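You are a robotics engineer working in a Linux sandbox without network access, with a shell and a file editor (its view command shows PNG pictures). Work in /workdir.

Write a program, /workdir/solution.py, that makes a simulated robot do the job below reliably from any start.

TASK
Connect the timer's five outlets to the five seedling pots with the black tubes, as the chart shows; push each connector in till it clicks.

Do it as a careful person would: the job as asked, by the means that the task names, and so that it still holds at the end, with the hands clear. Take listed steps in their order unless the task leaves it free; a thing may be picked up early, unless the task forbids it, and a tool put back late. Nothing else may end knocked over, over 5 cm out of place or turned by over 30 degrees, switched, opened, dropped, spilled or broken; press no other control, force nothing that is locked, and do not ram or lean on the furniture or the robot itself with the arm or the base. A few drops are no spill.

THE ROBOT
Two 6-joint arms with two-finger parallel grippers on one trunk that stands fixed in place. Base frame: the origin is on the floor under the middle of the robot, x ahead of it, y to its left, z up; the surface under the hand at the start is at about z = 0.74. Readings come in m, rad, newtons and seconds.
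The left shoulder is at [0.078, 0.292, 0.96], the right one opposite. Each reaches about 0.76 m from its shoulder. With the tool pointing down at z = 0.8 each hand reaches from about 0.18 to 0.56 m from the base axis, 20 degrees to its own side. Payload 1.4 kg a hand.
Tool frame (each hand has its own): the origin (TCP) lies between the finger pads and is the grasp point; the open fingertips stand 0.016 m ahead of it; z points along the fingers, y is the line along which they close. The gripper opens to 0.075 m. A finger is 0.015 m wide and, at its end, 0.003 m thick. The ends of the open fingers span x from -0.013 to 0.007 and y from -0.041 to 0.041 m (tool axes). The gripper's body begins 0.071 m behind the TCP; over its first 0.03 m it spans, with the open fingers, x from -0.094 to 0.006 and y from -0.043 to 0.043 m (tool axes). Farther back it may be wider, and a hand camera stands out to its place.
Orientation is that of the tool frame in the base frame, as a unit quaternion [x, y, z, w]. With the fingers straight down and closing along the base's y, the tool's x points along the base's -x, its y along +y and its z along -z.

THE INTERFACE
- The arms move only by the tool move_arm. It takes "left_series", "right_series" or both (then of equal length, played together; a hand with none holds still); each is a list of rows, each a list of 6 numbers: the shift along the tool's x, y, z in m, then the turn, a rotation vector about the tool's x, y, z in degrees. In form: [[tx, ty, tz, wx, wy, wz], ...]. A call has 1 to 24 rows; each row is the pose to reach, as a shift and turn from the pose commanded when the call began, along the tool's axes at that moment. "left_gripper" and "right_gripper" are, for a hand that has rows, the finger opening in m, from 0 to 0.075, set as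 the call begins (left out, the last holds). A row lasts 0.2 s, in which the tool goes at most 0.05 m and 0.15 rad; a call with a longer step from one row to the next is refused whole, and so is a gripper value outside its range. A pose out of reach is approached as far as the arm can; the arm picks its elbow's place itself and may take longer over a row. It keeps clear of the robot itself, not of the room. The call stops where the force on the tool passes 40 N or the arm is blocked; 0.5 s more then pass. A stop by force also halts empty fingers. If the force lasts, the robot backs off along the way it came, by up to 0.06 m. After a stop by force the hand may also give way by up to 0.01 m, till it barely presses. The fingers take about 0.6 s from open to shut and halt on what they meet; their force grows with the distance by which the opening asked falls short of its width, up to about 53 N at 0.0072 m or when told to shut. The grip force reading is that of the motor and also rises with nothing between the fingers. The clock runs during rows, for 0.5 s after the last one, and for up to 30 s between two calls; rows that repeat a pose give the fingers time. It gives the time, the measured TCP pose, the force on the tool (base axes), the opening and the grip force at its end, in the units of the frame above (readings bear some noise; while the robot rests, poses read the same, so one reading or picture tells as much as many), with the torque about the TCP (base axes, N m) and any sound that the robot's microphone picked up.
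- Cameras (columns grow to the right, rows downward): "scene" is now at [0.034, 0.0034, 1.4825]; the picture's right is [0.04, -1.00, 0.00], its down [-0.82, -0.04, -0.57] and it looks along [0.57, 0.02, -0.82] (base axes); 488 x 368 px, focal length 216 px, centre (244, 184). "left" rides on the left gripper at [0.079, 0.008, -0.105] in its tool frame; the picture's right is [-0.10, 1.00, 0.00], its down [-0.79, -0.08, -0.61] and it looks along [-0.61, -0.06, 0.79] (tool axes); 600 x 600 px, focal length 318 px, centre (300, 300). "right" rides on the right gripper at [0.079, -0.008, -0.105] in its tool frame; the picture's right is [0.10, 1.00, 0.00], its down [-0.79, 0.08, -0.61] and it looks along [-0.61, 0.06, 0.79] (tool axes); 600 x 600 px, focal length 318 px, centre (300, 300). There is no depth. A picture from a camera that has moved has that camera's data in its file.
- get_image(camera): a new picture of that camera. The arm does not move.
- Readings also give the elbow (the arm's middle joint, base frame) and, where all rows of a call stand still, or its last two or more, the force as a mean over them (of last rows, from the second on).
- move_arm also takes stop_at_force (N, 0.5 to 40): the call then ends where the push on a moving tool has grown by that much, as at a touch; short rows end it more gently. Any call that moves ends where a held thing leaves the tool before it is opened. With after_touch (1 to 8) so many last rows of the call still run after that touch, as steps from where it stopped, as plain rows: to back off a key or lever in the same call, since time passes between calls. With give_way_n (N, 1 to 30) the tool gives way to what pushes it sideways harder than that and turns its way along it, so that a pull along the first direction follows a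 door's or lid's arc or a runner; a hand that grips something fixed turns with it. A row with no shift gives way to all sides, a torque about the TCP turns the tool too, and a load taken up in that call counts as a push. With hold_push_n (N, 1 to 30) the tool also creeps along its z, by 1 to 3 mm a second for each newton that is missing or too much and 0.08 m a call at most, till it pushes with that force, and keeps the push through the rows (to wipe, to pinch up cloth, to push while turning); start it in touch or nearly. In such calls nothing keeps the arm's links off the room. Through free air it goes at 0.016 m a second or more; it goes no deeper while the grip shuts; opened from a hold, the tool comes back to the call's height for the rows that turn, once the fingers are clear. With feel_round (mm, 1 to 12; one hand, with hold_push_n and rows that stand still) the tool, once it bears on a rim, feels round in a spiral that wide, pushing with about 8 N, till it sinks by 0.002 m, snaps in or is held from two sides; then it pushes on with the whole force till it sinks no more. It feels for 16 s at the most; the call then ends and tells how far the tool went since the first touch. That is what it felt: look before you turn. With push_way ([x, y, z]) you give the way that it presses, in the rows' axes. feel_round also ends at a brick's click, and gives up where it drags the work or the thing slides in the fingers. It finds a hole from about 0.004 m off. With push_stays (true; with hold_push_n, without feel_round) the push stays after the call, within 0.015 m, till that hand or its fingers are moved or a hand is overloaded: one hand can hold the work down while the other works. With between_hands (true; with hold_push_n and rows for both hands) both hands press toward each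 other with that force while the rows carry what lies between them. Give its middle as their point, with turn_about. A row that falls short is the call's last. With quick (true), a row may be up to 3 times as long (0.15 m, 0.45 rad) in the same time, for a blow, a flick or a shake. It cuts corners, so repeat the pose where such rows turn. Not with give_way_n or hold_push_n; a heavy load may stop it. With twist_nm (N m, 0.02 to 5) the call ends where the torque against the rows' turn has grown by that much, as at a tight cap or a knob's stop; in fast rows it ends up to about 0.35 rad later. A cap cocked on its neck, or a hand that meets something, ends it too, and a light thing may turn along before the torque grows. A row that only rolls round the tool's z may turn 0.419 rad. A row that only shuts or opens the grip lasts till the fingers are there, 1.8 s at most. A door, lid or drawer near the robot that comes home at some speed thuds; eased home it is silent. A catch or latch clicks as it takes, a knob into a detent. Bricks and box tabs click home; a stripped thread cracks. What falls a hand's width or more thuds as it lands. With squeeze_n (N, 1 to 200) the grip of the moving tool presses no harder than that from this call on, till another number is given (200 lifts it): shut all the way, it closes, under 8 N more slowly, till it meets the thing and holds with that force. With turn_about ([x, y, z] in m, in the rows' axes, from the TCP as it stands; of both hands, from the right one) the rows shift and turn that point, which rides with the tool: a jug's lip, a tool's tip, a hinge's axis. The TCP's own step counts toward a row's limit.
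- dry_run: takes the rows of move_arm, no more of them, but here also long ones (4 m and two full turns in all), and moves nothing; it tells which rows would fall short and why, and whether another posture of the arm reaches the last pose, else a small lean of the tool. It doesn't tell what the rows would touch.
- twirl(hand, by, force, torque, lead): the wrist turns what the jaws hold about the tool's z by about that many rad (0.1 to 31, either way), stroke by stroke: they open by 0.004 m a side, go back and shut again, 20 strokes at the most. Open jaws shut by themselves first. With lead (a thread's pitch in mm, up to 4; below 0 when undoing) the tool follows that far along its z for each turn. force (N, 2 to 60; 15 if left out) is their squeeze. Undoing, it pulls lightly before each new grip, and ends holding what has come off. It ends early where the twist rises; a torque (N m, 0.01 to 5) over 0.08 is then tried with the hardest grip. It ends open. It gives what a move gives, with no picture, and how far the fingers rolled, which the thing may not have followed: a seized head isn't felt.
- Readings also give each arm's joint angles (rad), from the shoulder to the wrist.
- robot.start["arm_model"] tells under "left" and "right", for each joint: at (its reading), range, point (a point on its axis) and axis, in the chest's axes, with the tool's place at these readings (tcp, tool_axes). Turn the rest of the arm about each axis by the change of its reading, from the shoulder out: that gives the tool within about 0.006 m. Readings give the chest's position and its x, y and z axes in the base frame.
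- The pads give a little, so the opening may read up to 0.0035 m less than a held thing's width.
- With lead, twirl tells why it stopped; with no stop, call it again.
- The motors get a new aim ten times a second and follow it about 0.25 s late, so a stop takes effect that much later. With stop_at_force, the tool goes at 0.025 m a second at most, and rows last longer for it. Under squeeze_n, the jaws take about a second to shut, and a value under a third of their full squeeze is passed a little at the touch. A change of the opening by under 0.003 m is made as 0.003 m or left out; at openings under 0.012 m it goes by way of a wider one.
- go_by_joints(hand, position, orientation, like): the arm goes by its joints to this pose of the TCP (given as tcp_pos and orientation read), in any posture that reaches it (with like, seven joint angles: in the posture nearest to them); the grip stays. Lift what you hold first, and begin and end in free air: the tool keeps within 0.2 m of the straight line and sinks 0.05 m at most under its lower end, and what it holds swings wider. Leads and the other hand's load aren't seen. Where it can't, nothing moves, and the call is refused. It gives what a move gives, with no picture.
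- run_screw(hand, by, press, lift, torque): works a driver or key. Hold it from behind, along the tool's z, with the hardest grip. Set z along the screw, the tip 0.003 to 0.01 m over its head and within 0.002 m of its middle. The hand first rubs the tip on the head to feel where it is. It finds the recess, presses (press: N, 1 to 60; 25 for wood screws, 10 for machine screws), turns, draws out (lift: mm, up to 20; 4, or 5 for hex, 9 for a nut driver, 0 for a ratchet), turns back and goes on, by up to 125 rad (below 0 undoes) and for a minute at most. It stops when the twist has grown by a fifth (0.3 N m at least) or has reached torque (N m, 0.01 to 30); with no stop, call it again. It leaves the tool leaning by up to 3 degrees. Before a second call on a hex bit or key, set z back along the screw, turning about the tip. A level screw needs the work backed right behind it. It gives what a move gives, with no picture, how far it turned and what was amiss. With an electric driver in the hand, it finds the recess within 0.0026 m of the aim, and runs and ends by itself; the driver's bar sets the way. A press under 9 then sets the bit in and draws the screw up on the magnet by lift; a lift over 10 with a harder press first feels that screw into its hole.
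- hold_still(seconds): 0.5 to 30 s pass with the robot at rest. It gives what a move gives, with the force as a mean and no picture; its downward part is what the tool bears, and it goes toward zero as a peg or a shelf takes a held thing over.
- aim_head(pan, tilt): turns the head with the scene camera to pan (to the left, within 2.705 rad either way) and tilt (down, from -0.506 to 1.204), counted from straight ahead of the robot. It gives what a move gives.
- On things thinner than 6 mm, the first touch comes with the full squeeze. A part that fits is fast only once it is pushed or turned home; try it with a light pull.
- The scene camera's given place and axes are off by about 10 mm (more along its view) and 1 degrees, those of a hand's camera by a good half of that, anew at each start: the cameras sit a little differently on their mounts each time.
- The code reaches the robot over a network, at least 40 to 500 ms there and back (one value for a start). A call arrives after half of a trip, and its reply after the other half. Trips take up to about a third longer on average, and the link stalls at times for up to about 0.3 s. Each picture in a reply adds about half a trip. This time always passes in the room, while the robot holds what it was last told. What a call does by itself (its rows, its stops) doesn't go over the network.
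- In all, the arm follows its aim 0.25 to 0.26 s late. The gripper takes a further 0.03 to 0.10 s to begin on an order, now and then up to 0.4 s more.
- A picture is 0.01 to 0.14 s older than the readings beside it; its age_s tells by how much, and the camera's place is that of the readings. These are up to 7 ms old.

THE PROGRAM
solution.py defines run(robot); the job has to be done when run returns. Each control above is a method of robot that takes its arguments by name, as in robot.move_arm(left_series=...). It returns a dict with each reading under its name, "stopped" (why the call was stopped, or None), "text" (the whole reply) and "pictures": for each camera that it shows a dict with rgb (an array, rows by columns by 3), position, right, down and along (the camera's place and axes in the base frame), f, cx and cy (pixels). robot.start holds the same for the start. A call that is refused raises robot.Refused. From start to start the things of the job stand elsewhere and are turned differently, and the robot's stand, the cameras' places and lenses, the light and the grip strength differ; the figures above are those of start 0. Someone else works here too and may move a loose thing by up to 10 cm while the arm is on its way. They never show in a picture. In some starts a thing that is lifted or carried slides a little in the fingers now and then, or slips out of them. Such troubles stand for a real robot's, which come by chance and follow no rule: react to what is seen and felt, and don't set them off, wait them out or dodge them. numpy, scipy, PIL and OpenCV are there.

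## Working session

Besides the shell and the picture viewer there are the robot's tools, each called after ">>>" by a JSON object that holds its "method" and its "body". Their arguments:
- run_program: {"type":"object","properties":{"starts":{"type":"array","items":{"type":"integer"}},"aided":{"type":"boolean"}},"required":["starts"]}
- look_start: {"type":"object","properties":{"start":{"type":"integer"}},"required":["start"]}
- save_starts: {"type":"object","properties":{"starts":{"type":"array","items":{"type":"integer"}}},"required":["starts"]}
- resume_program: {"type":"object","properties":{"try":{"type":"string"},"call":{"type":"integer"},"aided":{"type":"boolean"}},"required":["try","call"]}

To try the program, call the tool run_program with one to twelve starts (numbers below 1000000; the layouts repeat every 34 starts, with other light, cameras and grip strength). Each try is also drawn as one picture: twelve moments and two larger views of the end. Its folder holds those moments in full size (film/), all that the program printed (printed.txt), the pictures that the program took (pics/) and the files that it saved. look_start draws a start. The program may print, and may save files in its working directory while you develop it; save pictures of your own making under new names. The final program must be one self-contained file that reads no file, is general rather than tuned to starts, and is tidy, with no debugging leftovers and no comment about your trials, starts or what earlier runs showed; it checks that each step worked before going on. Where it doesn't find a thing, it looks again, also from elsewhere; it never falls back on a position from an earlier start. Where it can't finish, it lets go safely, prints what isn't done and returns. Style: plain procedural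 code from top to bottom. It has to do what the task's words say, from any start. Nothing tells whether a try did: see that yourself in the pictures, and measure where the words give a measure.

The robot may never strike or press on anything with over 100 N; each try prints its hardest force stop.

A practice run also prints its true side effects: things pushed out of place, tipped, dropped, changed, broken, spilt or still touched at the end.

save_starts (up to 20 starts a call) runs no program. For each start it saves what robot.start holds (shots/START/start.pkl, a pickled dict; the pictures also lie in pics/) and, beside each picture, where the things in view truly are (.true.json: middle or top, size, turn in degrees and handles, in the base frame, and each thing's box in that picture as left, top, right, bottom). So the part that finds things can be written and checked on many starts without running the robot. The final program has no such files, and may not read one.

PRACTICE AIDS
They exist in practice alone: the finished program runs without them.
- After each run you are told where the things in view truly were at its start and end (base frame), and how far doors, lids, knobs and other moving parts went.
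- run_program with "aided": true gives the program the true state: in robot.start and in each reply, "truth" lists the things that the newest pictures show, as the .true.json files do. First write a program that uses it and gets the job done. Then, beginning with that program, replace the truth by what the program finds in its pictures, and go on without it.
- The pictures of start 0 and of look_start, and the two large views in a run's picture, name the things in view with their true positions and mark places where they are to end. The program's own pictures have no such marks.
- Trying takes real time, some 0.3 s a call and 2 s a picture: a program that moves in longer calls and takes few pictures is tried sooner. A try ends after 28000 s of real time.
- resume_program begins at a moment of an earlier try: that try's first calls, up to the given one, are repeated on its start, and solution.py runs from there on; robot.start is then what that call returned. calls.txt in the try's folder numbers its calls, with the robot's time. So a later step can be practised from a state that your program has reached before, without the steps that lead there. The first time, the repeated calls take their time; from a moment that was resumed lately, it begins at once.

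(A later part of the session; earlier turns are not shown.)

```bash
cd /workdir && cat dev/p/80_act.py dev/p/90_main.py dev/build.py dev/lg.sh dev/draw.py tmp/t9.py tmp/t10.py
```

```text
# ---------------------------------------------------------------- handling connectors

def usual_hold():
    """Where a firm grasp puts the connector, in the tool frame."""
    connector = SimpleNamespace(centre=np.zeros(3), yaw=0.0)
    position, axes = grasp_pose(connector, SimpleNamespace(twist=0, tilt=TILT, lean=0))
    return SimpleNamespace(centre=-position @ axes, axes=axes.T)


def holding(job, side):
    return job.reading[side + '_opening'] > 0.009


def make_room(job, side, place):
    """Move the other hand outward if it is over the place where this hand is to work."""
    other = OTHER[side]
    position, axes = hand_pose(job, other)
    short = 0.24 - (position[1] - place[1]) * OUTWARD[other]
    if short > 0.02:
        move(job, {other: [(position + short * OUTWARD[other] * LEFT, axes)]})


def survey(job):
    """Look down on the table with both hands."""
    move(job, {side: overhead(job, side) for side in SIDES}, WIDE, rest=1)
    job.above = {side: register(job, take_picture(job, side)) for side in SIDES}
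    for side, view in job.above.items():
        corner = on_board(job, [-0.02, 0.15 + 0.24 * OUTWARD[side], LYING_Z - job.cal[2]])
        view.arm.gray = np.median(rectify(view, view.rgb, corner, -0.004 * FORWARD, -0.004 * LEFT, (60, 75)), axis=(0, 1))
    job.free = merge([c for view in job.above.values() for c in find_connectors(job, view)])
    note('SURVEY', len(job.free), 'plugged', job.plugged, [describe(job, c) for c in job.free])  #D


def pick(job, connector, grasp):
    """Close in on a connector with the hand's camera and shut the fingers on it. Returns it as last seen, or None."""
    side, target = grasp.side, connector
    note('PICK', describe(job, connector), vars(grasp))  #D
    make_room(job, side, connector.centre)
    for _ in range(3):
        position, axes = grasp_pose(connector, grasp)
        if collides(job, position, axes, grasp.opening, 0.001):
            return None
        move(job, {side: transit(job, side, position + 0.075 * UP, axes)}, grasp.opening, rest=1)
        sightings = find_connectors(job, register(job, take_picture(job, side)), connector.centre)
        sightings = [c for c in sightings if min(job.free, key=lambda old: difference(old, c)) is target]
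        seen = min(sightings, key=lambda c: difference(c, connector), default=None)
        note('   hover', seen and (describe(job, seen), mm(seen.centre - connector.centre), round(seen.score, 2)))  #D
        if seen is None or difference(seen, connector) > 0.045:
            return None
        settled, connector = difference(seen, connector) < 0.015, seen
        if settled:
            break
    position, axes = grasp_pose(connector, grasp)
    if np.linalg.norm(hand_pose(job, side)[0] - position - 0.075 * UP) > 0.03:
        return None
    press = 0.003 + np.clip(connector.centre[2] - LYING_Z, 0, 0.003)
    steps = [(position + height * UP, axes) for height in (0.035, 0.012, 0.007, 0.003, 0.0, -press)]
    move(job, {side: steps}, speed=0.015, free=False, rest=1)
    opening = set_grip(job, side, 0.0)
    note('   grip', opening, 'at', mm((hand_pose(job, side)[0] - position) @ connector_axes(connector.yaw)))  #D
    return connector if holding(job, side) else None


def measure_held(job, side, held):
    """Where the connector sits in the fingers, in the tool frame."""
    view = placed(take_picture(job, side), job.cal)
    fit = fit_held(view, view.tcp + view.tool @ held.centre, view.tool @ held.axes)
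    centre, axes = (fit.centre - view.tcp) @ view.tool, view.tool.T @ fit.axes
    pitch = np.degrees(np.arctan2(axes[2, 0], -axes[0, 0]))
    note('   held', mm(centre), 'tilt', pitch.round(1), 'yaw', np.degrees(axes[1, 0]).round(1), 'score', round(fit.score, 2), 'spill', round(fit.spill, 2), 'call', view.call)  #D
    return SimpleNamespace(centre=centre, axes=axes, nose=centre + NOSE * axes[:, 0], score=fit.score, pitch=pitch)


def level(job, held):
    """The tool's axes that point the held connector straight at the board."""
    return tool_axes(np.degrees(job.cal[3] - held.axes[1, 0]), held.pitch)


def sits_well(job, side, held, hole):
    """Whether the fingers hold one connector alone, by its body, and leave room to push it home."""
    axes = level(job, held)
    seated = on_board(job, HOLES[hole] + [0.01, 0, 0]) - axes @ held.nose
    pad = (held.centre - FINGERTIP) @ axes.T @ turn(UP * job.cal[3])
    return (0.0105 < job.reading[side + '_opening'] < 0.0138 and held.score > 0.35 and abs(held.pitch - TILT) < 12
            and -0.003 < pad[0] < 0.011 and pad[2] > 0.002 and reaches(job, side, seated - 0.005 * FORWARD, axes))


def tug(job, side, connector, steps):
    """Pull the held end away along its tube till the other hand sees one other connector follow. Returns that one."""
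    watcher = OTHER[side]
    view = register(job, take_picture(job, watcher))
    still = find_connectors(job, view)
    job.free = [c for c in job.free if difference(c, connector) > 0.012 and all(difference(c, s) > 0.02 for s in still)]
    position, axes = hand_pose(job, side)
    for _ in range(steps):
        ahead = position + 0.045 * heading(connector.yaw)
        ahead[0] = np.clip(ahead[0], 0.2, on_board(job, [-0.07, 0, 0])[0])
        position = ahead if solve(job, side, ahead, axes)[1] < 0.01 else position + 0.09 * UP
        if position[2] > 1.1 or not move(job, {side: [(position, axes)]}, speed=0.02, rest=1) or not holding(job, side):
            return None
        last, view = view, register(job, take_picture(job, watcher))
        seen = [c for c in find_connectors(job, view) if np.linalg.norm((c.centre - position)[:2]) > 0.08]
        movers = [c for c in seen if last.orange[c.pixels[:, 1], c.pixels[:, 0]].mean() < 0.45]
        note('   tug', [(describe(job, c), round(np.linalg.norm(c.centre - position), 3)) for c in movers], len(seen))  #D
        if len(movers) == 1 and 0.36 < np.linalg.norm(movers[0].centre - position) < 0.53:
            job.free = merge(seen + job.free)
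            return movers[0]
    return None


def let_go(job, side, opening=0.03):
    set_grip(job, side, opening)
    position, axes = hand_pose(job, side)
    away = -0.025 if from_board(job, position)[0] > -0.05 else 0.0
    move(job, {side: [(position + [away, 0, 0.035], axes), (position + [away, 0, 0.07], axes)]}, speed=0.025, free=False)


def lay_down(job, side, lying, pose, hole, anchor):
    """Lay the connector, which the hand took at this pose, on a clear spot. Returns the spot."""
    spot, position, axes = choose_spot(job, side, lying, pose, hole, anchor)
    note('   lay down at', describe(job, spot))  #D
    make_room(job, side, position)
    here, here_axes = hand_pose(job, side)
    height = max(here[2], 0.83 if np.linalg.norm(position - here) > 0.08 else 0.78)
    clear = min(here[0], on_board(job, [-0.06, 0, 0])[0])
    move(job, {side: [(np.r_[here[:2], max(here[2], 0.78)], here_axes), (np.r_[clear, here[1], height], here_axes),
                      (np.r_[position[:2], height], axes), (position + 0.001 * UP, axes)]}, speed=0.025, free=False)
    let_go(job, side)
    return spot


def push_home(job, side, nose):
    """Raise the push step by step till the connector clicks; stop if it bears on the face or skids."""
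    arm, start = job.arms[side], nose()
    base, jacobian = arm.command, kinematics(arm, joints(job, side))[2]
    way = turn(UP * job.cal[3])[:, 0]
    for force in (4, 8, 12, 15, 18, 21, 25):
        advance = np.linalg.solve(jacobian, np.r_[(0.002 + 0.0005 * force) * way, 0, 0, 0])
        load = force * (way - 0.2 * UP) @ jacobian[:3] / STIFFNESS
        done, now = play(job, {side: [base + advance + load] * 2}, speed=0.02), nose()
        depth = now[0] - FLEX * force
        note('   push', force, mm(now), 'depth', mm(depth), job.reading[side + '_wrist_force'], job.heard, job.reading[side + '_opening'])  #D
        if 'snap' in job.heard or not done or np.linalg.norm((now - start)[1:]) > 0.003 + 0.0002 * force:
            break
        if force >= 12 and depth < 0.0025 or depth > 0.015:
            break
    clicked, loaded = 'snap' in job.heard, joints(job, side)
    if done:
        play(job, {side: [loaded - np.linalg.solve(jacobian, np.r_[FLEX * force * way, 0, 0, 0]) - arm.lag.mean(0)]})
    return clicked


def insert(job, side, held, hole):
    """Carry the held connector to a hole and push it in. Returns whether it clicked."""
    def pose(offset):
        axes = level(job, held)
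        return on_board(job, HOLES[hole] + offset) - axes @ held.nose, axes

    def nose():
        tcp, tool = hand_pose(job, side)
        return from_board(job, tcp + tool @ held.nose) - HOLES[hole]

    note('INSERT', side, hole)  #D
    make_room(job, side, pose(0)[0])
    here, here_axes = hand_pose(job, side)
    height = max(0.86, here[2])
    route = [(np.r_[min(here[0], pose([-0.06, 0, 0])[0][0]), here[1], height], here_axes), pose([-0.06, 0, 0.85 - job.cal[2] - HOLES[hole, 2]])]
    for beside in np.array([0.021, -0.021, 0.03]) * OUTWARD[side]:
        if not move(job, {side: route + [pose([-0.025, beside, 0.013])]}, speed=0.03, rest=1) or not holding(job, side):
            return False
        route = []
        if hole in register(job, take_picture(job, side)).holes:
            break
    else:
        return False
    aim = np.zeros(3)
    for search in SEARCH:
        search = np.r_[0, search]
        for attempt in range(3):
            if not move(job, {side: [pose(aim + search + [-0.018, 0, 0])]}, speed=0.02, free=False) or not holding(job, side):
                return False
            if attempt == 0:
                held = measure_held(job, side, held)
                if not sits_well(job, side, held, hole):
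                    return False
            move(job, {side: [pose(aim + search + [0.002, 0, 0])]}, speed=0.005, free=False)
            miss = (nose() - search) * [0, 1, 1]
            note('   poke', mm(search), 'aim', mm(aim), 'nose', mm(nose()))  #D
            aim = np.clip(aim - 0.7 * miss, -0.008, 0.008)
            if np.linalg.norm(miss) < 0.0011:
                break
        if np.linalg.norm(miss) < 0.003 and push_home(job, side, nose):
            return True
    return False


# ---------------------------------------------------------------- the job

def handle(job, connector, hole, grasp, anchor, steps):
    """Plug a connector in or, failing that, lay it in a better place.

    With steps, it is tugged first. Returns whether it clicked, its other end if that was seen, and where it went.
    """
    firm = grasp is not None
    grasp = grasp or find_grasp(job, connector, SIDES, ANY_GRASPS)
    if grasp is None:
        job.failures.append((connector.centre, ('', 0, 0, 0)))
        return False, None, connector
    side, lying, mate = grasp.side, pick(job, connector, grasp), None
    if lying is not None:
        tcp, tool = pose = hand_pose(job, side)
        if firm:
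            move(job, {side: [(tcp + 0.025 * UP, tool)]}, speed=0.02, free=False, rest=1)
            held = measure_held(job, side, usual_hold())
            if sits_well(job, side, held, hole):
                mate = tug(job, side, lying, steps) if steps else None
                if holding(job, side) and (mate is None) == (anchor is not None) and insert(job, side, held, hole):
                    job.plugged.add(hole)
                    let_go(job, side, 0.025)
                    return True, mate, None
    job.failures.append((connector.centre, (side, grasp.twist, grasp.tilt, grasp.lean)))
    if lying is not None and holding(job, side):
        return False, mate, lay_down(job, side, lying, pose, hole, anchor)
    dropped = SimpleNamespace(centre=hand_pose(job, side)[0], yaw=connector.yaw)
    let_go(job, side)
    return False, mate, connector if lying is None else dropped


def connect(job, line):
    """Join the two holes of a line with one tube."""
    for _ in range(12):
        connector, hole, grasp = choose_first_end(job, line)
        if connector is None:
            survey(job)
            continue
        clicked, mate, _ = handle(job, connector, hole, grasp, None, 7)
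        others = [c for c in job.free if c is not mate]
        survey(job)
        if clicked:
            break
    else:
        raise GiveUp('no tube could be plugged in for outlet %d' % (line[0] + 1))
    anchor, hole = on_board(job, HOLES[hole]), sum(line) - hole
    for _ in range(14):
        candidates = [c for c in follow(job, others, mate, anchor) if c is not None]
        if not candidates:
            survey(job)
            continue
        mate = candidates[0]
        others = [c for c in job.free if c is not mate]
        clicked, _, mate = handle(job, mate, hole, find_grasp(job, mate, job.hands[hole], FIRM_GRASPS), anchor, 0)
        survey(job)
        if clicked:
            return
    raise GiveUp('the second end of the tube of outlet %d could not be plugged in' % (line[0] + 1))


def run(robot):
    job = new_job(robot)
    try:
        move(job, {side: parking(job, side) for side in SIDES}, WIDE)
        job.cal[:4] = find_board(job)
        views = []
        for side in SIDES:
            views += calibrate_hand(job, side)
            move(job, {side: parking(job, side)})
        lines = [(3, 6), (0, 7), (2, 8), (1, 5), (4, 9)]
        job.hands = [hands_for(job, hole) for hole in range(len(HOLES))]
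        survey(job)
        for line in lines[:MAXLINES]:
            connect(job, line)
        print('All five lines are connected.')
    except GiveUp as reason:
        print('Not done:', reason)
    except Exception:  #D
        note(traceback.format_exc()); print(traceback.format_exc()[-600:])  #D
    move(job, {side: parking(job, side) for side in SIDES}, WIDE)
MAXLINES = 2  #D
import sys,glob,re
def source(final=False,extra=None):
    parts=sorted(glob.glob('/workdir/dev/p/[0-9]*.py'))
    s=''.join(open(p).read() for p in parts)
    if final: s=''.join(l for l in s.splitlines(True) if not l.rstrip().endswith('#D'))
    if extra: s+='\n\n'+open(extra).read()
    return s
def load():
    import types
    m=types.ModuleType('sol'); exec(compile(source(),'sol','exec'),m.__dict__); return m
if __name__=='__main__':
    a=sys.argv[1:]
    s=source('final' in a,next((x for x in a if x.endswith('.py')),None)); compile(s,'solution.py','exec')
    open('/workdir/solution.py','w').write(s); print(len(s.splitlines()),'lines')
#!/bin/bash
# usage: lg.sh rundir
grep -v -E "^   (moved|holes|absorbed|tips)" /workdir/runs/$1/log.txt | sed -e 's/np.float64//g; s/array//g; s/namespace//g; s/  */ /g' | cut -c1-${2:-230}
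import sys,pickle,numpy as np,cv2
sys.path.insert(0,'/workdir/dev'); import build; S=build.load()
from types import SimpleNamespace as NS
from PIL import Image
def outline(v,fits,box=None,k=4,roll=0,label=True):
    x0,y0,x1,y1=box or (0,0,600,600)
    im=cv2.resize(np.clip(v.rgb,0,255).astype(np.uint8)[y0:y1,x0:x1],None,fx=k,fy=k,interpolation=cv2.INTER_CUBIC)
    a=np.radians(roll+np.arange(0,360,60))
    for f in fits:
        for rings in (S.BODY,S.NIPPLE):
            p=np.array([[s,r*np.cos(t),r*np.sin(t)] for s,r in rings for t in a])
            c=(S.project(v,f.centre+p@f.axes.T)-[x0,y0]+0.5)*k-0.5
            cv2.polylines(im,[(cv2.convexHull(c.astype(np.float32))*16).astype(np.int32)],True,(0,255,255),1,cv2.LINE_AA,4)
    return np.ascontiguousarray(im[::-1,::-1])
def around(v,p,r):
    c=np.clip(S.project(v,p).round().astype(int),r,600-r); return (c[0]-r,c[1]-r,c[0]+r,c[1]+r)
def sheet(ims,cols,path='/workdir/tmp/a.png'):
    h=max(i.shape[0] for i in ims); w=max(i.shape[1] for i in ims); rows=-(-len(ims)//cols)
    out=np.zeros((rows*h,cols*w,3),np.uint8)
    for n,i in enumerate(ims): out[n//cols*h:n//cols*h+i.shape[0],n%cols*w:n%cols*w+i.shape[1]]=i
    Image.fromarray(out).save(path)
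import sys,re; sys.path.insert(0,'/workdir/dev')
from draw import *
def load(d,call):
    v,cal,cov,r=pickle.load(open('/workdir/runs/%s/view%04d.pkl'%(d,call),'rb')); v.rgb=v.rgb.astype(np.float32); return S.placed(v,cal),cal,cov,r
if __name__=='__main__':
  ims=[]
  for d in ('016_start0','016_start2','016_start23'):
    calls=[int(x) for x in re.findall(r'held .* call (\d+)',open('runs/%s/log.txt'%d).read())]
    for c in calls[:4]:
        v,cal,cov,r=load(d,c); h=S.usual_hold(); S.classify(v,0.55)
        f=S.fit_connector(v,v.tcp+v.tool@h.centre,v.tool@h.axes,[0.002, 0.0007, 0.002, 0.05, 0.03],30.)
        ims.append(outline(v,[f],around(v,f.centre,36),5,30))
  sheet(ims,4)
import sys,re; sys.path.insert(0,'/workdir/dev'); sys.path.insert(0,'/workdir/tmp')
from t9 import *
ims=[]
for d in ('016_start0','016_start2','016_start23'):
    calls=[int(x) for x in re.findall(r'held .* call (\d+)',open('runs/%s/log.txt'%d).read())]
    for k,c in enumerate(calls):
        v,cal,cov,r=load(d,c); h=S.usual_hold()
        f=S.fit_held(v,v.tcp+v.tool@h.centre,v.tool@h.axes)
        ax=v.tool.T@f.axes; ce=(f.centre-v.tcp)@v.tool; nose=ce+0.023*ax[:,0]
        print(d[-4:],v.arm.side[0],v.opening,'nose',S.mm((nose-h.centre)@h.axes),'pitch %.1f yaw %.1f roll %.0f'%(np.degrees(np.arctan2(ax[2,0],-ax[0,0])),np.degrees(ax[1,0]),np.degrees(np.arcsin(ax[1,2]))),'sc %.2f sp %.2f'%(f.score,f.spill))
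        if k in (0,2,3,6):
            ims.append(outline(v,[f],around(v,f.centre,30),4)); v.rgb=np.dstack([v.orange*255]*3)*(0.3+0.7*v.weight[...,None]); ims.append(outline(v,[f],around(v,f.centre,30),4))
sheet(ims,6)
```

```bash
cd /workdir && dev/lg.sh 017_start0 170 | sed -n '120,330p' | grep -v "^ follow"
```

```text
 push 4 [ 1.1 1.1 -1.3] depth -0.2 [-11.1, 1.8, 2.5] 0.0126
 push 8 [ 2.1 2.1 -0.4] depth -0.5 [-13.6, 0.5, 0.5] 0.0126
 push 12 [2.9 2.4 0.2] depth -1.0 [-16.1, 0.6, 1.8] 0.0126
 held [ 2.8 -0.4 12.8] tilt 33.8 yaw -2.5 score 0.67 spill 0.02 call 223
 poke [ 0. -1.6 0. ] aim [ 0. -4.7 3.9] nose [ 0.1 -0.2 -1.4]
 poke [ 0. -1.6 0. ] aim [ 0. -5.7 4.9] nose [-0. -2.4 0.9]
 poke [ 0. -1.6 0. ] aim [ 0. -5.1 4.2] nose [ 0.2 -2.3 0.3]
 push 4 [ 1.1 -1.6 -0.6] depth -0.2 [-9.9, 1.3, 2.0] 0.0126
 push 8 [ 2.4 -1. -0.1] depth -0.3 [-12.8, 0.9, 1.3] 0.0126
 push 12 [ 3.4 -0.3 0.1] depth -0.6 [-18.5, 1.1, 4.3] 0.0126
 held [ 2.9 -0.9 13.1] tilt 33.9 yaw -2.4 score 0.62 spill 0.02 call 234
 poke [ 0. 0. -3.] aim [ 0. -4.6 4. ] nose [ 0.8 2. -1.3]
 poke [ 0. 0. -3.] aim [ 0. -6. 2.8] nose [ 0.2 -2.6 -5.7]
 poke [ 0. 0. -3.] aim [ 0. -4.2 4.7] nose [-0.1 0.9 -2. ]
 push 4 [ 1.3 1.8 -4.3] depth -0.1 [-9.8, 1.2, 1.9] 0.0126
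 push 8 [ 2.3 2.5 -4. ] depth -0.4 [-12.6, 1.0, 2.1] 0.0126
 push 12 [ 3.4 3.2 -3.3] depth -0.6 [-16.3, 0.5, 2.8] 0.0126
 held [ 2.6 -0.6 12.8] tilt 32.9 yaw -2.0 score 0.66 spill 0.02 call 245
 poke [0. 0. 3.] aim [ 0. -4.8 4. ] nose [1.1 2.5 0.7]
 poke [0. 0. 3.] aim [ 0. -6.5 5.6] nose [ 0.1 -0. 5.2]
 poke [0. 0. 3.] aim [ 0. -6.5 4. ] nose [-0.1 -1.9 3.3]
 push 4 [ 1.2 -1.2 2.2] depth -0.1 [-10.1, 1.1, 1.5] 0.0126
 push 8 [ 2.5 -0.7 2.6] depth -0.1 [-12.2, 0.4, 2.8] 0.0126
 push 12 [3.5 0.3 3.1] depth -0.5 [-17.8, 1.4, 3.8] 0.0126
 lay down at (-120 270 -1 y94 c0.00)
SURVEY 8 plugged {3, 6} ['(-168 213 0 y83 c0.08)', '(-211 173 0 y91 c0.07)', '(-173 -293 -0 y-90 c0.12)', '(-210 -335 -0 y-88 c0.05)', '(-28 -218 -0 y-95 c0.06)', '(-35 3
PICK (-35 384 0 y80 c0.08) {'side': 'left', 'twist': 0, 'tilt': 36.0, 'lean': 0, 'opening': 0.026, 'cost': (-0.3)}
 hover ('(-36 389 -1 y82 c0.05)', ([-1.2, 4.9, -0.9]), (0.73))
 grip 0.0126 at [ 1.7 -0.8 0.3]
 held [ 0.5 -0.4 11.6] tilt 30.7 yaw 1.2 score 0.51 spill 0.19 call 266
 tug [('(-25 -195 -0 y-86 c0.08)', (0.623)), ('(-160 -67 2 y-90 c0.14)', (0.503))] 4
 tug [('(-27 -163 0 y-86 c0.06)', (0.635)), ('(-163 -21 1 y-95 c0.17)', (0.502))] 4
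 tug [('(-28 -145 1 y-86 c0.06)', (0.661)), ('(-160 21 1 y-100 c0.07)', (0.504))] 4
 tug [('(-26 -125 -1 y-85 c0.05)', (0.686)), ('(-181 70 -0 y-105 c0.23)', (0.504))] 5
 tug [('(-174 117 -1 y64 c0.30)', (0.501))] 4
INSERT left 0
 held [ 2.7 -0.4 13.6] tilt 33.5 yaw -0.3 score 0.56 spill 0.05 call 284
 poke [0. 0. 0.] aim [0. 0. 0.] nose [ 2.1 3. -0.6]
 poke [0. 0. 0.] aim [ 0. -2.1 0.4] nose [ 2.1 2.7 -0.6]
 poke [0. 0. 0.] aim [ 0. -4. 0.8] nose [ 2. 2.6 -0.9]
 push 4 [ 6.4 3.7 -0.3] depth 5.1 [-9.0, 0.8, 4.2] 0.0126
 push 8 [7.7 4. 0.5] depth 5.1 [-10.4, 1.8, 2.6] 0.0126
 push 12 [9. 4.7 1.3] depth 5.1 [-12.7, 0.6, 1.5] 0.0126
 push 15 [12.4 5.2 1.5] depth 7.4 [-22.2, 1.7, 3.6] 0.0126
 push 18 [13.2 5.4 1.5] depth 7.2 [-27.9, 3.0, 4.9] 0.0126
 push 21 [13.9 5.9 2.4] depth 6.9 [-26.5, 0.8, 6.2] 0.0126
 push 25 [14.8 6.6 2.5] depth 6.6 [-35.8, 2.7, 8.6] 0.0126
 held [ 3.7 -0.4 13.6] tilt 33.5 yaw -1.1 score 0.62 spill 0.04 call 299
 poke [0. 0. 0.] aim [ 0. -5.9 1.4] nose [ 0.8 -1.8 -1.5]
 poke [0. 0. 0.] aim [ 0. -4.6 2.4] nose [ 0.5 2.4 -1.3]
 poke [0. 0. 0.] aim [ 0. -6.3 3.4] nose [ 0.7 0. -0.1]
 push 4 [ 1.9 1.2 -1.7] depth 0.6 [-9.3, 0.7, 2.1] 0.0126
 push 8 [ 2.9 1.8 -1.4] depth 0.2 [-14.4, 0.4, 3.0] 0.0126
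 push 12 [ 4. 2.6 -0.8] depth 0.1 [-16.8, 0.0, 3.1] 0.0126
 held [ 3.3 -0.6 12.2] tilt 32.7 yaw -2.8 score 0.7 spill 0.06 call 310
 poke [ 0. 0. -1.6] aim [ 0. -6.3 3.5] nose [-0.1 -1.3 -2.7]
 poke [ 0. 0. -1.6] aim [ 0. -5.4 4.2] nose [ 0.3 -0.1 -1.1]
 push 4 [ 1.1 0.8 -1.9] depth -0.3 [-7.8, -0.1, 1.3] 0.0126
 push 8 [ 2.5 1.4 -1.1] depth -0.2 [-11.8, -0.4, 3.0] 0.0126
 push 12 [ 3. 2.3 -0.4] depth -1.0 [-14.6, 1.1, 1.1] 0.0126
 held [ 3.4 -1.2 11.6] tilt 32.7 yaw -3.0 score 0.67 spill 0.05 call 319
 poke [0. 0. 1.6] aim [ 0. -5.4 3.9] nose [0.4 0.7 0.9]
 push 4 [3.2 2. 1.4] depth 1.8 [-7.7, 0.4, -0.6] 0.0126
 push 8 [6. 2.1 2.2] depth 3.3 [-9.4, 1.1, 1.2] 0.0126
 push 12 [8.3 3.1 2.6] depth 4.3 [-15.9, 0.6, 1.9] 0.0126
 push 15 [9.1 3.5 3. ] depth 4.2 [-19.2, 1.2, 1.2] 0.0126
 push 18 [10. 3.7 3.3] depth 4.0 [-23.5, 1.5, 4.5] 0.0126
 push 21 [10.5 4.1 3.6] depth 3.6 [-27.4, 3.2, 3.6] 0.0123
 call 327 t 499.8 ['stopped in row 3 (left hand): the arm was blocked (hand on something outside); the commanded pose is now the measured one']
 push 25 [1.9 1.4 0.6] depth -6.3 [-1.2, -1.6, 3.7] 0.0126
 held [ 3.7 -0.7 11.9] tilt 34.2 yaw -3.0 score 0.65 spill 0.07 call 329
 poke [0. 1.6 0. ] aim [ 0. -5.8 4.4] nose [-0.1 -1.2 0.5]
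 poke [0. 1.6 0. ] aim [ 0. -3.9 4. ] nose [ 0.9 1.7 -0.2]
 push 4 [4.6 2.2 0.5] depth 3.2 [-8.0, 0.2, 0.8] 0.0126
 push 8 [6.7 3.1 1.3] depth 4.1 [-11.7, -0.9, 1.4] 0.0126
 push 12 [8.1 3.6 1.9] depth 4.2 [-15.0, -0.2, 1.0] 0.0126
 push 15 [9.7 4.2 2.3] depth 4.7 [-18.0, 0.0, 1.6] 0.0126
 push 18 [11.1 4.8 2.7] depth 5.2 [-21.4, 0.3, 3.7] 0.0126
 push 21 [12. 4.8 3.2] depth 5.0 [-25.9, 1.6, 4.7] 0.0123
 push 25 [12.5 5.7 3.4] depth 4.3 [-34.7, 3.6, 6.6] 0.0123
 held [ 3.6 -0.7 11.5] tilt 35.6 yaw -3.2 score 0.7 spill 0.03 call 342
 poke [ 0. -1.6 0. ] aim [ 0. -3.9 4.2] nose [ 5.1 -1.3 1.3]
 poke [ 0. -1.6 0. ] aim [ 0. -4.2 3.3] nose [ 0.5 -0.4 -0.3]
 poke [ 0. -1.6 0. ] aim [ 0. -5. 3.5] nose [-0.2 -1.7 -1.2]
 push 4 [ 0.7 -0.7 -2.2] depth -0.7 [-9.2, 0.4, 2.6] 0.0126
 push 8 [ 1.8 -0.2 -2.4] depth -0.8 [-14.6, 1.1, 3.3] 0.0126
 push 12 [ 3. 0.6 -1.2] depth -1.0 [-16.6, 0.4, 0.9] 0.0126
 held [ 4. -0.7 11.1] tilt 34.5 yaw -2.9 score 0.65 spill 0.06 call 353
 poke [ 0. 0. -3.] aim [ 0. -5. 4.3] nose [-0.8 0.1 -4.2]
 poke [ 0. 0. -3.] aim [ 0. -5.1 5.1] nose [-0.4 1.2 0.3]
 poke [ 0. 0. -3.] aim [ 0. -5.9 2.9] nose [-0.8 -0.8 -5.4]
 push 4 [ 0.4 0.1 -5.1] depth -0.9 [-8.9, 0.9, 1.0] 0.0126
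 push 8 [ 1.2 0.6 -4.7] depth -1.4 [-13.0, 1.3, 2.5] 0.0126
 push 12 [ 2.4 1.8 -3.8] depth -1.6 [-17.6, -0.5, 3.5] 0.0126
 held [ 3.5 -0.2 11.4] tilt 34.6 yaw -2.5 score 0.66 spill 0.03 call 364
 poke [0. 0. 3.] aim [ 0. -5.3 4.5] nose [-0.4 -0.6 2.6]
 push 4 [0.8 0.6 2.6] depth -0.5 [-8.7, 0.9, 2.4] 0.0126
 push 8 [2. 1.3 2.8] depth -0.6 [-12.8, -0.6, 3.7] 0.0126
 push 12 [3. 1.7 3.3] depth -1.0 [-15.6, 0.6, 2.7] 0.0126
 lay down at (-80 450 -1 y82 c0.00)
 call 370 t 562.8 ['stopped in row 24 (left hand): the force on the tool passed its limit at 40 N (the readings are from after the stop); the commanded pose is now the me
SURVEY 8 plugged {3, 6} ['(-168 212 1 y77 c0.16)', '(-210 173 -0 y91 c0.08)', '(-210 -335 -1 y-88 c0.05)', '(-173 -292 -0 y-89 c0.12)', '(-145 -49 1 y-98 c0.06)', '(-78 4
PICK (-78 446 0 y72 c0.10) {'side': 'left', 'twist': 0, 'tilt': 36.0, 'lean': 0, 'opening': 0.026, 'cost': (-0.3)}
 hover ('(-79 452 -1 y74 c0.22)', ([-0.5, 6.2, -1.2]), (0.68))
 grip 0.0126 at [ 0.5 -0.4 0.5]
 held [ 0.4 0.3 -0.8] tilt 16.7 yaw -1.7 score 0.79 spill 0.2 call 381
 lay down at (-160 450 -1 y74 c0.00)
SURVEY 8 plugged {3, 6} ['(-171 212 3 y80 c0.28)', '(-210 173 -0 y91 c0.08)', '(-173 -292 -0 y-89 c0.12)', '(-162 449 0 y83 c0.09)', '(-210 -335 -0 y-88 c0.05)', '(-89 31
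PICK (-89 318 -0 y10 c0.08) {'side': 'left', 'twist': 0, 'tilt': 36.0, 'lean': 0, 'opening': 0.026, 'cost': (-0.3)}
 hover ('(-87 319 -3 y10 c0.19)', ([ 1.8, 1. , -2.6]), (0.79))
 grip 0.0118 at [4.6 0.3 0.8]
 held [ 4.2 -1. 10.6] tilt 31.9 yaw -2.0 score 0.53 spill 0.02 call 393
 tug [] 4
 tug [] 4
 tug [] 4
 tug [] 4
 tug [] 4
 tug [] 4
 tug [] 4
 lay down at (-120 270 -1 y10 c0.00)
 call 409 t 631.1 ['stopped in row 14 (left hand): the force on the tool passed its limit at 40 N (the readings are from after the stop); the commanded pose is now the me
SURVEY 8 plugged {3, 6} ['(-170 212 1 y79 c0.09)', '(-210 173 0 y91 c0.37)', '(-173 -292 0 y-89 c0.12)', '(-210 -335 -0 y-88 c0.06)', '(-121 273 -2 y-7 c0.07)', '(-96 -61
PICK (-166 413 -0 y69 c0.08) {'side': 'left', 'twist': 0, 'tilt': 36.0, 'lean': 0, 'opening': 0.026, 'cost': (-0.3)}
 hover ('(-166 417 -1 y71 c0.16)', ([-0.5, 4.1, -0.5]), (0.68))
 grip 0.0126 at [ 0.2 -0.5 -0.3]
 held [-0.9 -0. 0.5] tilt 17.4 yaw -1.3 score 0.79 spill 0.18 call 420
 lay down at (-200 450 -1 y71 c0.00)
SURVEY 8 plugged {3, 6} ['(-170 212 1 y78 c0.08)', '(-210 173 -0 y91 c0.15)', '(-173 -292 0 y-89 c0.10)', '(-210 -335 -0 y-88 c0.06)', '(-196 444 0 y82 c0.09)', '(-99 -40
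PICK (-170 212 1 y78 c0.08) {'side': 'left', 'twist': 0, 'tilt': 36.0, 'lean': 0, 'opening': 0.026, 'cost': (-0.3)}
 hover ('(-169 214 -3 y80 c0.33)', ([ 1.3, 1.5, -3.2]), (0.57))
 grip 0.0126 at [-2.9 -3.7 0.9]
 held [-2.3 -1. 14.4] tilt 35.6 yaw -0.5 score 0.62 spill 0.04 call 432
 tug [('(-177 -251 1 y-82 c0.06)', (0.498))] 4
INSERT left 0
 held [-2.3 -0.7 14.8] tilt 32.4 yaw -1.6 score 0.6 spill 0.05 call 443
 poke [0. 0. 0.] aim [0. 0. 0.] nose [-0.7 2.9 -2.7]
 poke [0. 0. 0.] aim [ 0. -2. 1.9] nose [-0.4 -0.4 -0.5]
 push 4 [3.5 0.7 0.7] depth 2.2 [-7.4, 1.8, 3.4] 0.0126
 push 8 [6.4 1.7 1.5] depth 3.7 [-7.9, -0.5, 4.1] 0.0126
 push 12 [7.6 2.2 1.8] depth 3.6 [-13.5, 0.4, 1.6] 0.0126
 push 15 [9.2 2.7 2.5] depth 4.2 [-17.3, -0.2, 4.5] 0.0126
 push 18 [10.2 2.9 2.7] depth 4.3 [-19.2, 0.5, 3.8] 0.0126
 call 452 t 703.9 ['stopped in row 3 (left hand): the arm was blocked; the commanded pose is now the measured one']
 push 21 [4.4 0.5 0.4] depth -2.5 [0.1, -0.3, -2.7] 0.0126
 held [-1.4 -0.3 15.2] tilt 31.9 yaw -1.7 score 0.59 spill 0.05 call 454
 poke [0. 0. 0.] aim [ 0. -1.8 2.2] nose [ 0.2 0.6 -0.4]
 push 4 [3.4 1.5 0.3] depth 2.1 [-8.0, 0.2, 1.4] 0.0126
 push 8 [6. 2.2 0.8] depth 3.3 [-10.6, 0.5, 2.2] 0.0126
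 push 12 [7.7 2.7 1.5] depth 3.8 [-12.8, 0.2, 0.4] 0.0126
 push 15 [8.5 3.5 1.8] depth 3.6 [-17.9, 0.9, 2.9] 0.0126
 call 460 t 714.6 ['stopped in row 3 (left hand): the arm was blocked; the commanded pose is now the measured one']
 push 18 [-1.2 2. -0.7] depth -7.2 [0.3, -0.5, -0.8] 0.0126
 held [-2.3 -0.7 15.9] tilt 31.8 yaw -1.6 score 0.64 spill 0.03 call 462
 poke [ 0. 0. -1.6] aim [ 0. -2.2 2.5] nose [ 0.5 2.9 -3.9]
 poke [ 0. 0. -1.6] aim [ 0. -4.2 4.1] nose [ 0.5 -1.4 -3.1]
 poke [ 0. 0. -1.6] aim [ 0. -3.2 5.2] nose [ 0.8 2.1 -1.9]
 push 4 [ 1.9 3.1 -1.6] depth 0.5 [-8.0, 0.8, 2.2] 0.0126
 push 8 [ 3. 3.9 -1.2] depth 0.4 [-13.4, 0.8, 2.5] 0.0126
 push 12 [ 3.9 4.8 -0.7] depth -0.0 [-17.5, 1.5, 3.8] 0.0126
 held [-2.4 -0.9 16.6] tilt 31.6 yaw -1.6 score 0.63 spill 0.02 call 473
 poke [0. 0. 1.6] aim [ 0. -4.7 5.4] nose [ 1. -2.9 3.4]
 poke [0. 0. 1.6] aim [ 0. -2.7 4.1] nose [ 1.3 -1.4 1.7]
 poke [0. 0. 1.6] aim [ 0. -1.7 4. ] nose [ 1.4 0.2 -0.6]
 push 4 [5.3 0.9 0. ] depth 4.0 [-6.9, 0.4, 2.4] 0.0126
 push 8 [7. 1.7 0.7] depth 4.3 [-10.4, 1.1, 0.3] 0.0126
 push 12 [9.3 2.3 1.1] depth 5.3 [-16.4, 0.9, 3.8] 0.0126
 call 482 t 743.4 ['stopped in row 3 (left hand): the arm was blocked; the commanded pose is now the measured one']
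 push 15 [ 0.8 1.2 -0.8] depth -4.1 [0.4, 0.0, 0.8] 0.0126
 held [-3.5 -0.7 17.4] tilt 31.2 yaw -1.5 score 0.67 spill 0.02 call 484
 poke [0. 1.6 0. ] aim [ 0. -1.9 5.6] nose [2. 2.8 1.4]
 poke [0. 1.6 0. ] aim [ 0. -2.7 4.6] nose [2.1 1.3 0.9]
 push 4 [3.3 2.5 1.7] depth 2.0 [-8.6, 1.4, 0.5] 0.0126
 push 8 [4.8 3.1 2.2] depth 2.1 [-11.2, -0.6, 2.5] 0.0126
 push 12 [5.5 3.6 2.5] depth 1.6 [-15.7, 0.4, 4.4] 0.0126
 held [-3.6 -1.3 17.6] tilt 31.1 yaw -1.3 score 0.65 spill 0.02 call 493
 poke [ 0. -1.6 0. ] aim [ 0. -2.5 4. ] nose [ 2.7 -1.7 0.7]
 push 4 [ 6.4 0.5 -0.2] depth 5.1 [-6.6, 0.9, 1.6] 0.0126
 push 8 [8.9 1. 0.8] depth 6.2 [-7.8, 0.5, 1.3] 0.0126
 push 12 [10.4 1.7 1.1] depth 6.4 [-16.7, 1.2, 2.7] 0.0126
 push 15 [11.6 2.3 1.7] depth 6.6 [-18.8, 1.4, 1.4] 0.0126
 call 499 t 765.9 ['stopped in row 3 (left hand): the arm was blocked; the commanded pose is now the measured one']
 push 18 [ 3.2 0.1 -0.7] depth -2.7 [-1.4, -1.9, 1.9] 0.0126
 held [-3.9 -1. 18.3] tilt 29.9 yaw -1.3 score 0.66 spill 0.04 call 501
 poke [ 0. 0. -3.] aim [ 0. -2.5 3.5] nose [ 3.1 -0.2 -0.8]
 poke [ 0. 0. -3.] aim [ 0. -2.3 2. ] nose [ 3.4 -0.1 -0.9]
 poke [ 0. 0. -3.] aim [ 0. -2.2 0.5] nose [ 3.2 -0.1 -4.3]
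 push 4 [ 4.3 0.9 -4.4] depth 3.0 [-7.9, 1.0, 1.5] 0.0126
 push 8 [ 5.4 1.5 -3.4] depth 2.7 [-12.1, 2.5, 0.1] 0.0126
 push 12 [ 6.4 2.1 -3.6] depth 2.5 [-16.7, 0.6, 2.6] 0.0126
 held [-4.2 -1.3 18.8] tilt 29.5 yaw -1.0 score 0.65 spill 0.03 call 512
 poke [0. 0. 3.] aim [ 0. -2.2 1.4] nose [ 3.7 -0.2 2.3]
 push 4 [4.9 1. 2.2] depth 3.6 [-4.3, -0.3, 1.2] 0.0126
 push 8 [5.9 2. 2.6] depth 3.2 [-11.0, -0.7, 0.9] 0.0126
 push 12 [6.8 2.3 2.9] depth 2.9 [-15.5, 0.2, 1.8] 0.0126
 push 15 [7.5 2.6 3. ] depth 2.6 [-19.0, 0.1, 3.6] 0.0126
 call 518 t 790.9 ['stopped in row 3 (left hand): the arm was blocked; the commanded pose is now the measured one']
 push 18 [ 2. 1.4 -1.4] depth -3.9 [-0.6, -0.6, -0.2] 0.0126
 lay down at (-120 180 -1 y80 c0.00)
SURVEY 8 plugged {3, 6} ['(-175 -248 0 y-74 c0.06)', '(-151 261 -1 y-2 c0.06)', '(-188 394 0 y74 c0.07)', '(-93 196 -1 y47 c0.07)', '(-213 167 0 y76 c0.16)', '(-210 -335 
PICK (-93 196 -1 y47 c0.07) {'side': 'left', 'twist': 0, 'tilt': 36.0, 'lean': 0, 'opening': 0.026, 'cost': (-0.3)}
 hover ('(-92 198 -2 y47 c0.45)', ([ 1. , 1.6, -1. ]), (0.63))
 grip 0.0 at [12.7 -4.6 10.2]
SURVEY 8 plugged {3, 6} ['(-175 -247 -0 y-74 c0.07)', '(-187 395 0 y73 c0.07)', '(-151 260 -2 y-3 c0.06)', '(-86 196 -1 y43 c0.07)', '(-210 -335 -1 y-88 c0.05)', '(-213 1
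PICK (-92 -56 0 y-45 c0.22) {'side': 'right', 'twist': 0, 'tilt': 36.0, 'lean': 0, 'opening': 0.026, 'cost': (-0.22982604143737417)}
 hover ('(-78 -69 -10 y-34 c0.68)', ([ 13.6, -12.8, -10.3]), (0.44))
 hover ('(-87 -60 -3 y-41 c0.62)', ([-8.6, 9.3, 7.2]), (0.6))
 hover ('(-82 -65 -7 y-35 c0.64)', ([ 4.6, -4.9, -3.6]), (0.56))
 grip 0.0123 at [-0. -0.7 5.1]
 held [ 2.8 -0.5 3.3] tilt 9.5 yaw 2.4 score 0.5 spill 0.18 call 543
 lay down at (-80 -120 -1 y-35 c0.00)
SURVEY 8 plugged {3, 6} ['(-175 -247 -0 y-74 c0.07)', '(-185 342 -0 y74 c0.07)', '(-153 260 -0 y-4 c0.06)', '(-86 197 -1 y43 c0.08)', '(-210 -335 -1 y-88 c0.05)', '(-93 -
```

```bash
cd /workdir && for r in 008 009 010 011 012 013; do echo "=== $r"; ls runs/${r}_start0 | head -20 | tr '\n' ' '; echo; wc -l runs/${r}_start0/calls.txt runs/${r}_start0/printed.txt; grep -c feel_round runs/${r}_start0/calls.txt; done; tail -30 runs/010_start0/printed.txt | cut -c1-400
```

```text
=== 008
calls.txt film film.png log.txt out.pkl pics printed.txt solution.py 
  63 runs/008_start0/calls.txt
   0 runs/008_start0/printed.txt
  63 total
0
=== 009
calls.txt film film.png log.txt pics printed.txt solution.py 
 149 runs/009_start0/calls.txt
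   0 runs/009_start0/printed.txt
 149 total
0
=== 010
calls.txt film film.png log.txt out.pkl pics printed.txt solution.py 
 110 runs/010_start0/calls.txt
   0 runs/010_start0/printed.txt
 110 total
0
=== 011
calls.txt film film.png log.txt pics printed.txt solution.py 
 52 runs/011_start0/calls.txt
  0 runs/011_start0/printed.txt
 52 total
0
=== 012
calls.txt film film.png log.txt pics printed.txt solution.py 
  57 runs/012_start0/calls.txt
   0 runs/012_start0/printed.txt
  57 total
0
=== 013
calls.txt film film.png log.txt out.pkl pics printed.txt solution.py 
 10 runs/013_start0/calls.txt
  0 runs/013_start0/printed.txt
 10 total
0
```

```bash
cd /workdir && dev/lg.sh 017_start0 170 | grep -B7 snap | cut -c1-120; echo ----; dev/lg.sh 017_start2 170 | grep -B7 snap | cut -c1-120; echo ---; dev/lg.sh 017_start23 170 | grep -B7 snap | cut -c1-120
```

```text
 poke [0. 0. 0.] aim [0. 0. 0.] nose [3.9 2.2 0.1]
 poke [0. 0. 0.] aim [ 0. -1.5 -0.1] nose [ 2.6 -2.5 1.4]
 poke [0. 0. 0.] aim [ 0. 0.2 -1. ] nose [ 1.6 -1. -1.5]
 push 4 [ 7.9 -3.7 -1.1] depth 6.6 [-7.0, -4.0, 0.4] 0.0126
 push 8 [11.1 -5. -1.2] depth 8.4 [-8.9, -1.6, 2.9] 0.0126
 push 12 [13.6 -5.5 -0. ] depth 9.7 [-10.8, 0.8, 2.5] 0.0126
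 push 15 [14.5 -6.8 -0.4] depth 9.5 [-16.4, -1.7, 3.6] 0.0126
 call 53 t 86.5 ['heard: snap']
 push 18 [19.4 -7.4 -0.2] depth 13.5 [-20.6, -4.5, 4.8] snap 0.0126
--
 poke [ 0. 0. -3.] aim [ 0. -0.7 1.6] nose [-0.1 0.7 0.7]
 poke [ 0. 0. -3.] aim [ 0. -1.2 -1. ] nose [-0.2 1.1 -4.4]
 poke [ 0. 0. -3.] aim [ 0. -1.9 0. ] nose [ 0.2 1. -0.5]
 push 4 [ 1.4 1.8 -0.3] depth 0.0 [-9.4, -0.9, 3.3] 0.0109
 push 8 [2.4 2. 0.4] depth -0.2 [-12.6, -0.9, 5.0] 0.0109
 push 12 [8.1 2.2 2.1] depth 4.1 [-14.9, 1.4, 3.5] 0.0109
 push 15 [9.5 2.6 2.3] depth 4.6 [-18.5, -0.6, 5.9] 0.0109
 call 141 t 213.2 ['heard: snap', 'stopped in row 3 (left hand): the arm was blocked; the commanded pose is now the meas
 push 18 [9.2 1.5 1. ] depth 3.2 [1.4, -1.3, -3.9] snap 0.0109
--
 poke [ 0. -1.6 0. ] aim [ 0. -1.2 1. ] nose [ 0.9 -2.4 1.2]
 poke [ 0. -1.6 0. ] aim [ 0. -0.6 0.2] nose [ 0.2 -2.5 1.5]
 push 4 [ 3.5 -3.1 1.7] depth 2.2 [-7.7, -1.1, 2.3] 0.0126
 push 8 [ 6.6 -3.7 2.5] depth 3.9 [-6.7, 1.1, 2.3] 0.0126
 push 12 [ 8.3 -4.5 2.3] depth 4.4 [-16.2, -2.1, 3.7] 0.0126
 push 15 [ 9.7 -4.9 2.4] depth 4.7 [-18.7, -2.1, 4.1] 0.0126
 push 18 [10.7 -5.5 2.7] depth 4.7 [-22.3, -2.3, 4.6] 0.0126
 call 618 t 952.0 ['heard: snap']
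 push 21 [15. -5.8 3. ] depth 8.0 [-25.3, -1.5, 4.8] snap 0.0126
--
 push 15 [10.3 2.8 0.5] depth 5.4 [-17.4, 1.0, 2.3] 0.0118
 call 691 t 1058.4 ['stopped in row 3 (left hand): the arm was blocked (hand on something outside); the commanded pose i
 push 18 [ 7.4 0.6 -1.5] depth 1.4 [0.9, -1.4, -1.2] 0.0118
 held [-0.3 -1.1 9.7] tilt 38.3 yaw -2.4 score 0.61 spill 0.03 call 693
 poke [ 0. 0. -3.] aim [ 0. -2.8 -0.1] nose [ 6.8 -3.3 -1.3]
 poke [ 0. 0. -3.] aim [ 0. -0.5 -1.3] nose [ 6.9 -0.3 -3.2]
 push 4 [ 8.1 0.5 -2.8] depth 6.8 [-10.0, 0.7, 3.8] 0.0118
 call 698 t 1067.6 ['heard: snap']
 push 8 [11.4 1.4 -2.2] depth 8.7 [-10.0, 0.1, 4.0] snap 0.0118
----
 poke [0. 0. 1.6] aim [0. 0.4 0.9] nose [1.2 0.3 2.4]
 push 4 [ 3.5 -2.2 1.3] depth 2.2 [-5.7, -1.1, 0.2] 0.0125
 push 8 [ 7.4 -2.7 1.6] depth 4.7 [-9.1, -2.2, 1.2] 0.0125
 push 12 [ 9.6 -2.8 1.6] depth 5.7 [-12.5, 0.0, 2.2] 0.0125
 push 15 [10.4 -3.4 1.9] depth 5.5 [-16.7, -1.6, 1.7] 0.0125
 push 18 [12. -3.5 2.1] depth 6.1 [-20.5, -1.1, 5.1] 0.0125
 push 21 [13.1 -3.8 2.4] depth 6.1 [-24.3, -2.1, 4.4] 0.0125
 call 78 t 108.6 ['heard: snap']
 push 25 [17.7 -4.3 2.6] depth 9.4 [-30.0, -1.5, 5.1] snap 0.0125
--
 held [ 1.4 0.2 11.4] tilt 35.5 yaw -1.2 score 0.68 spill 0.06 call 107
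 poke [0. 0. 0.] aim [ 0. -0.3 1.9] nose [-1.3 1.6 1.2]
 poke [0. 0. 0.] aim [ 0. -1.4 1.1] nose [-2. -0.9 -1.9]
 poke [0. 0. 0.] aim [ 0. -0.7 2.4] nose [-2. 1.4 0.9]
 push 4 [1.9 2.1 1.1] depth 0.5 [-7.5, 1.7, 0.9] 0.0117
 push 8 [4.9 2.5 1.8] depth 2.3 [-9.8, 0.5, 3.2] 0.0117
 push 12 [6.5 3. 1.9] depth 2.5 [-16.5, 1.6, 3.6] 0.0117
 call 116 t 161.6 ['heard: snap']
 push 15 [11.3 3. 2.5] depth 6.4 [-12.7, 0.1, 0.3] snap 0.0117
--
 poke [0. 0. 0.] aim [ 0. -1.3 0.7] nose [-0.2 0.1 0.6]
 push 4 [3.4 2. 1.7] depth 2.1 [-7.3, 3.1, 2.6] 0.0125
 push 8 [5.9 2.6 1.9] depth 3.2 [-11.2, 2.0, 2.2] 0.0125
 push 12 [7.5 2.7 2.5] depth 3.5 [-12.1, -0.2, 3.6] 0.0125
 push 15 [8.7 3.2 1.9] depth 3.7 [-16.9, 0.9, 4.2] 0.0125
 push 18 [9.9 3.5 2.2] depth 3.9 [-22.6, 4.8, 5.1] 0.0125
 push 21 [11.1 3.9 2.5] depth 4.2 [-25.5, 2.9, 6.3] 0.0125
 call 166 t 236.3 ['heard: snap']
 push 25 [15.1 4.8 2.4] depth 6.9 [-29.8, 2.4, 6.8] snap 0.0125
---
 held [-3.9 -0.7 15.7] tilt 33.2 yaw -3.2 score 0.61 spill 0.02 call 179
 poke [0. 0. 0.] aim [ 0. 0.1 -1.1] nose [ 1.5 0.8 -0.9]
 poke [0. 0. 0.] aim [ 0. -0.4 -0.4] nose [ 1.4 -0.7 0.9]
 poke [0. 0. 0.] aim [ 0. 0. -1.1] nose [1.8 0.4 0.8]
 push 4 [5.1 2.6 1.6] depth 3.8 [-7.2, 0.6, 2.5] 0.0107
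 push 8 [8.5 3.3 2.1] depth 5.9 [-11.0, 0.7, 2.7] 0.0107
 push 12 [10.5 3.9 2.6] depth 6.6 [-14.8, 1.1, 2.6] 0.0107
 call 188 t 334.2 ['heard: snap']
 push 15 [14.9 4.6 3. ] depth 9.9 [-16.4, 1.1, 1.5] snap 0.0107
--
 held [ 3.2 0.1 12.3] tilt 36.7 yaw 0.4 score 0.58 spill 0.03 call 303
 poke [ 0. -1.6 0. ] aim [0. 0.2 0.9] nose [ 0.7 -0.3 -0.5]
 poke [ 0. -1.6 0. ] aim [ 0. -0.7 1.3] nose [ 0.6 -3. -0.7]
 poke [ 0. -1.6 0. ] aim [0. 0.3 1.7] nose [ 0.1 -1.2 0.2]
 push 4 [ 3.7 -3.4 -0.2] depth 2.4 [-6.5, -1.2, 1.7] 0.0124
 push 8 [ 7. -3.8 0.2] depth 4.4 [-8.1, 0.5, 3.1] 0.0124
 push 12 [ 9. -4.7 0.3] depth 5.1 [-15.7, -2.2, 2.5] 0.0124
 call 312 t 540.8 ['heard: snap']
 push 15 [14. -5. 0.9] depth 9.0 [-16.4, -1.2, 1.6] snap 0.0124
--
 poke [0. 0. 0.] aim [0. 0. 0.] nose [0. 1. 0.2]
 push 4 [4.3 2.6 0.9] depth 3.0 [-6.4, 1.5, 0.5] 0.0124
 push 8 [7.8 3.7 1.3] depth 5.2 [-11.2, 1.8, 2.1] 0.0124
 push 12 [9.4 4.6 1.9] depth 5.4 [-14.1, 1.8, 4.3] 0.0124
 push 15 [10.6 5.7 1.9] depth 5.7 [-17.3, 1.9, 5.1] 0.0124
 push 18 [12. 6.1 2.4] depth 6.1 [-20.0, 1.6, 4.9] 0.0124
 push 21 [13.4 6.6 2.6] depth 6.5 [-21.7, -0.7, 6.4] 0.0124
 call 341 t 593.0 ['heard: snap']
 push 25 [17.4 7.6 3.3] depth 9.2 [-25.4, 1.5, 5.5] snap 0.0124
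```

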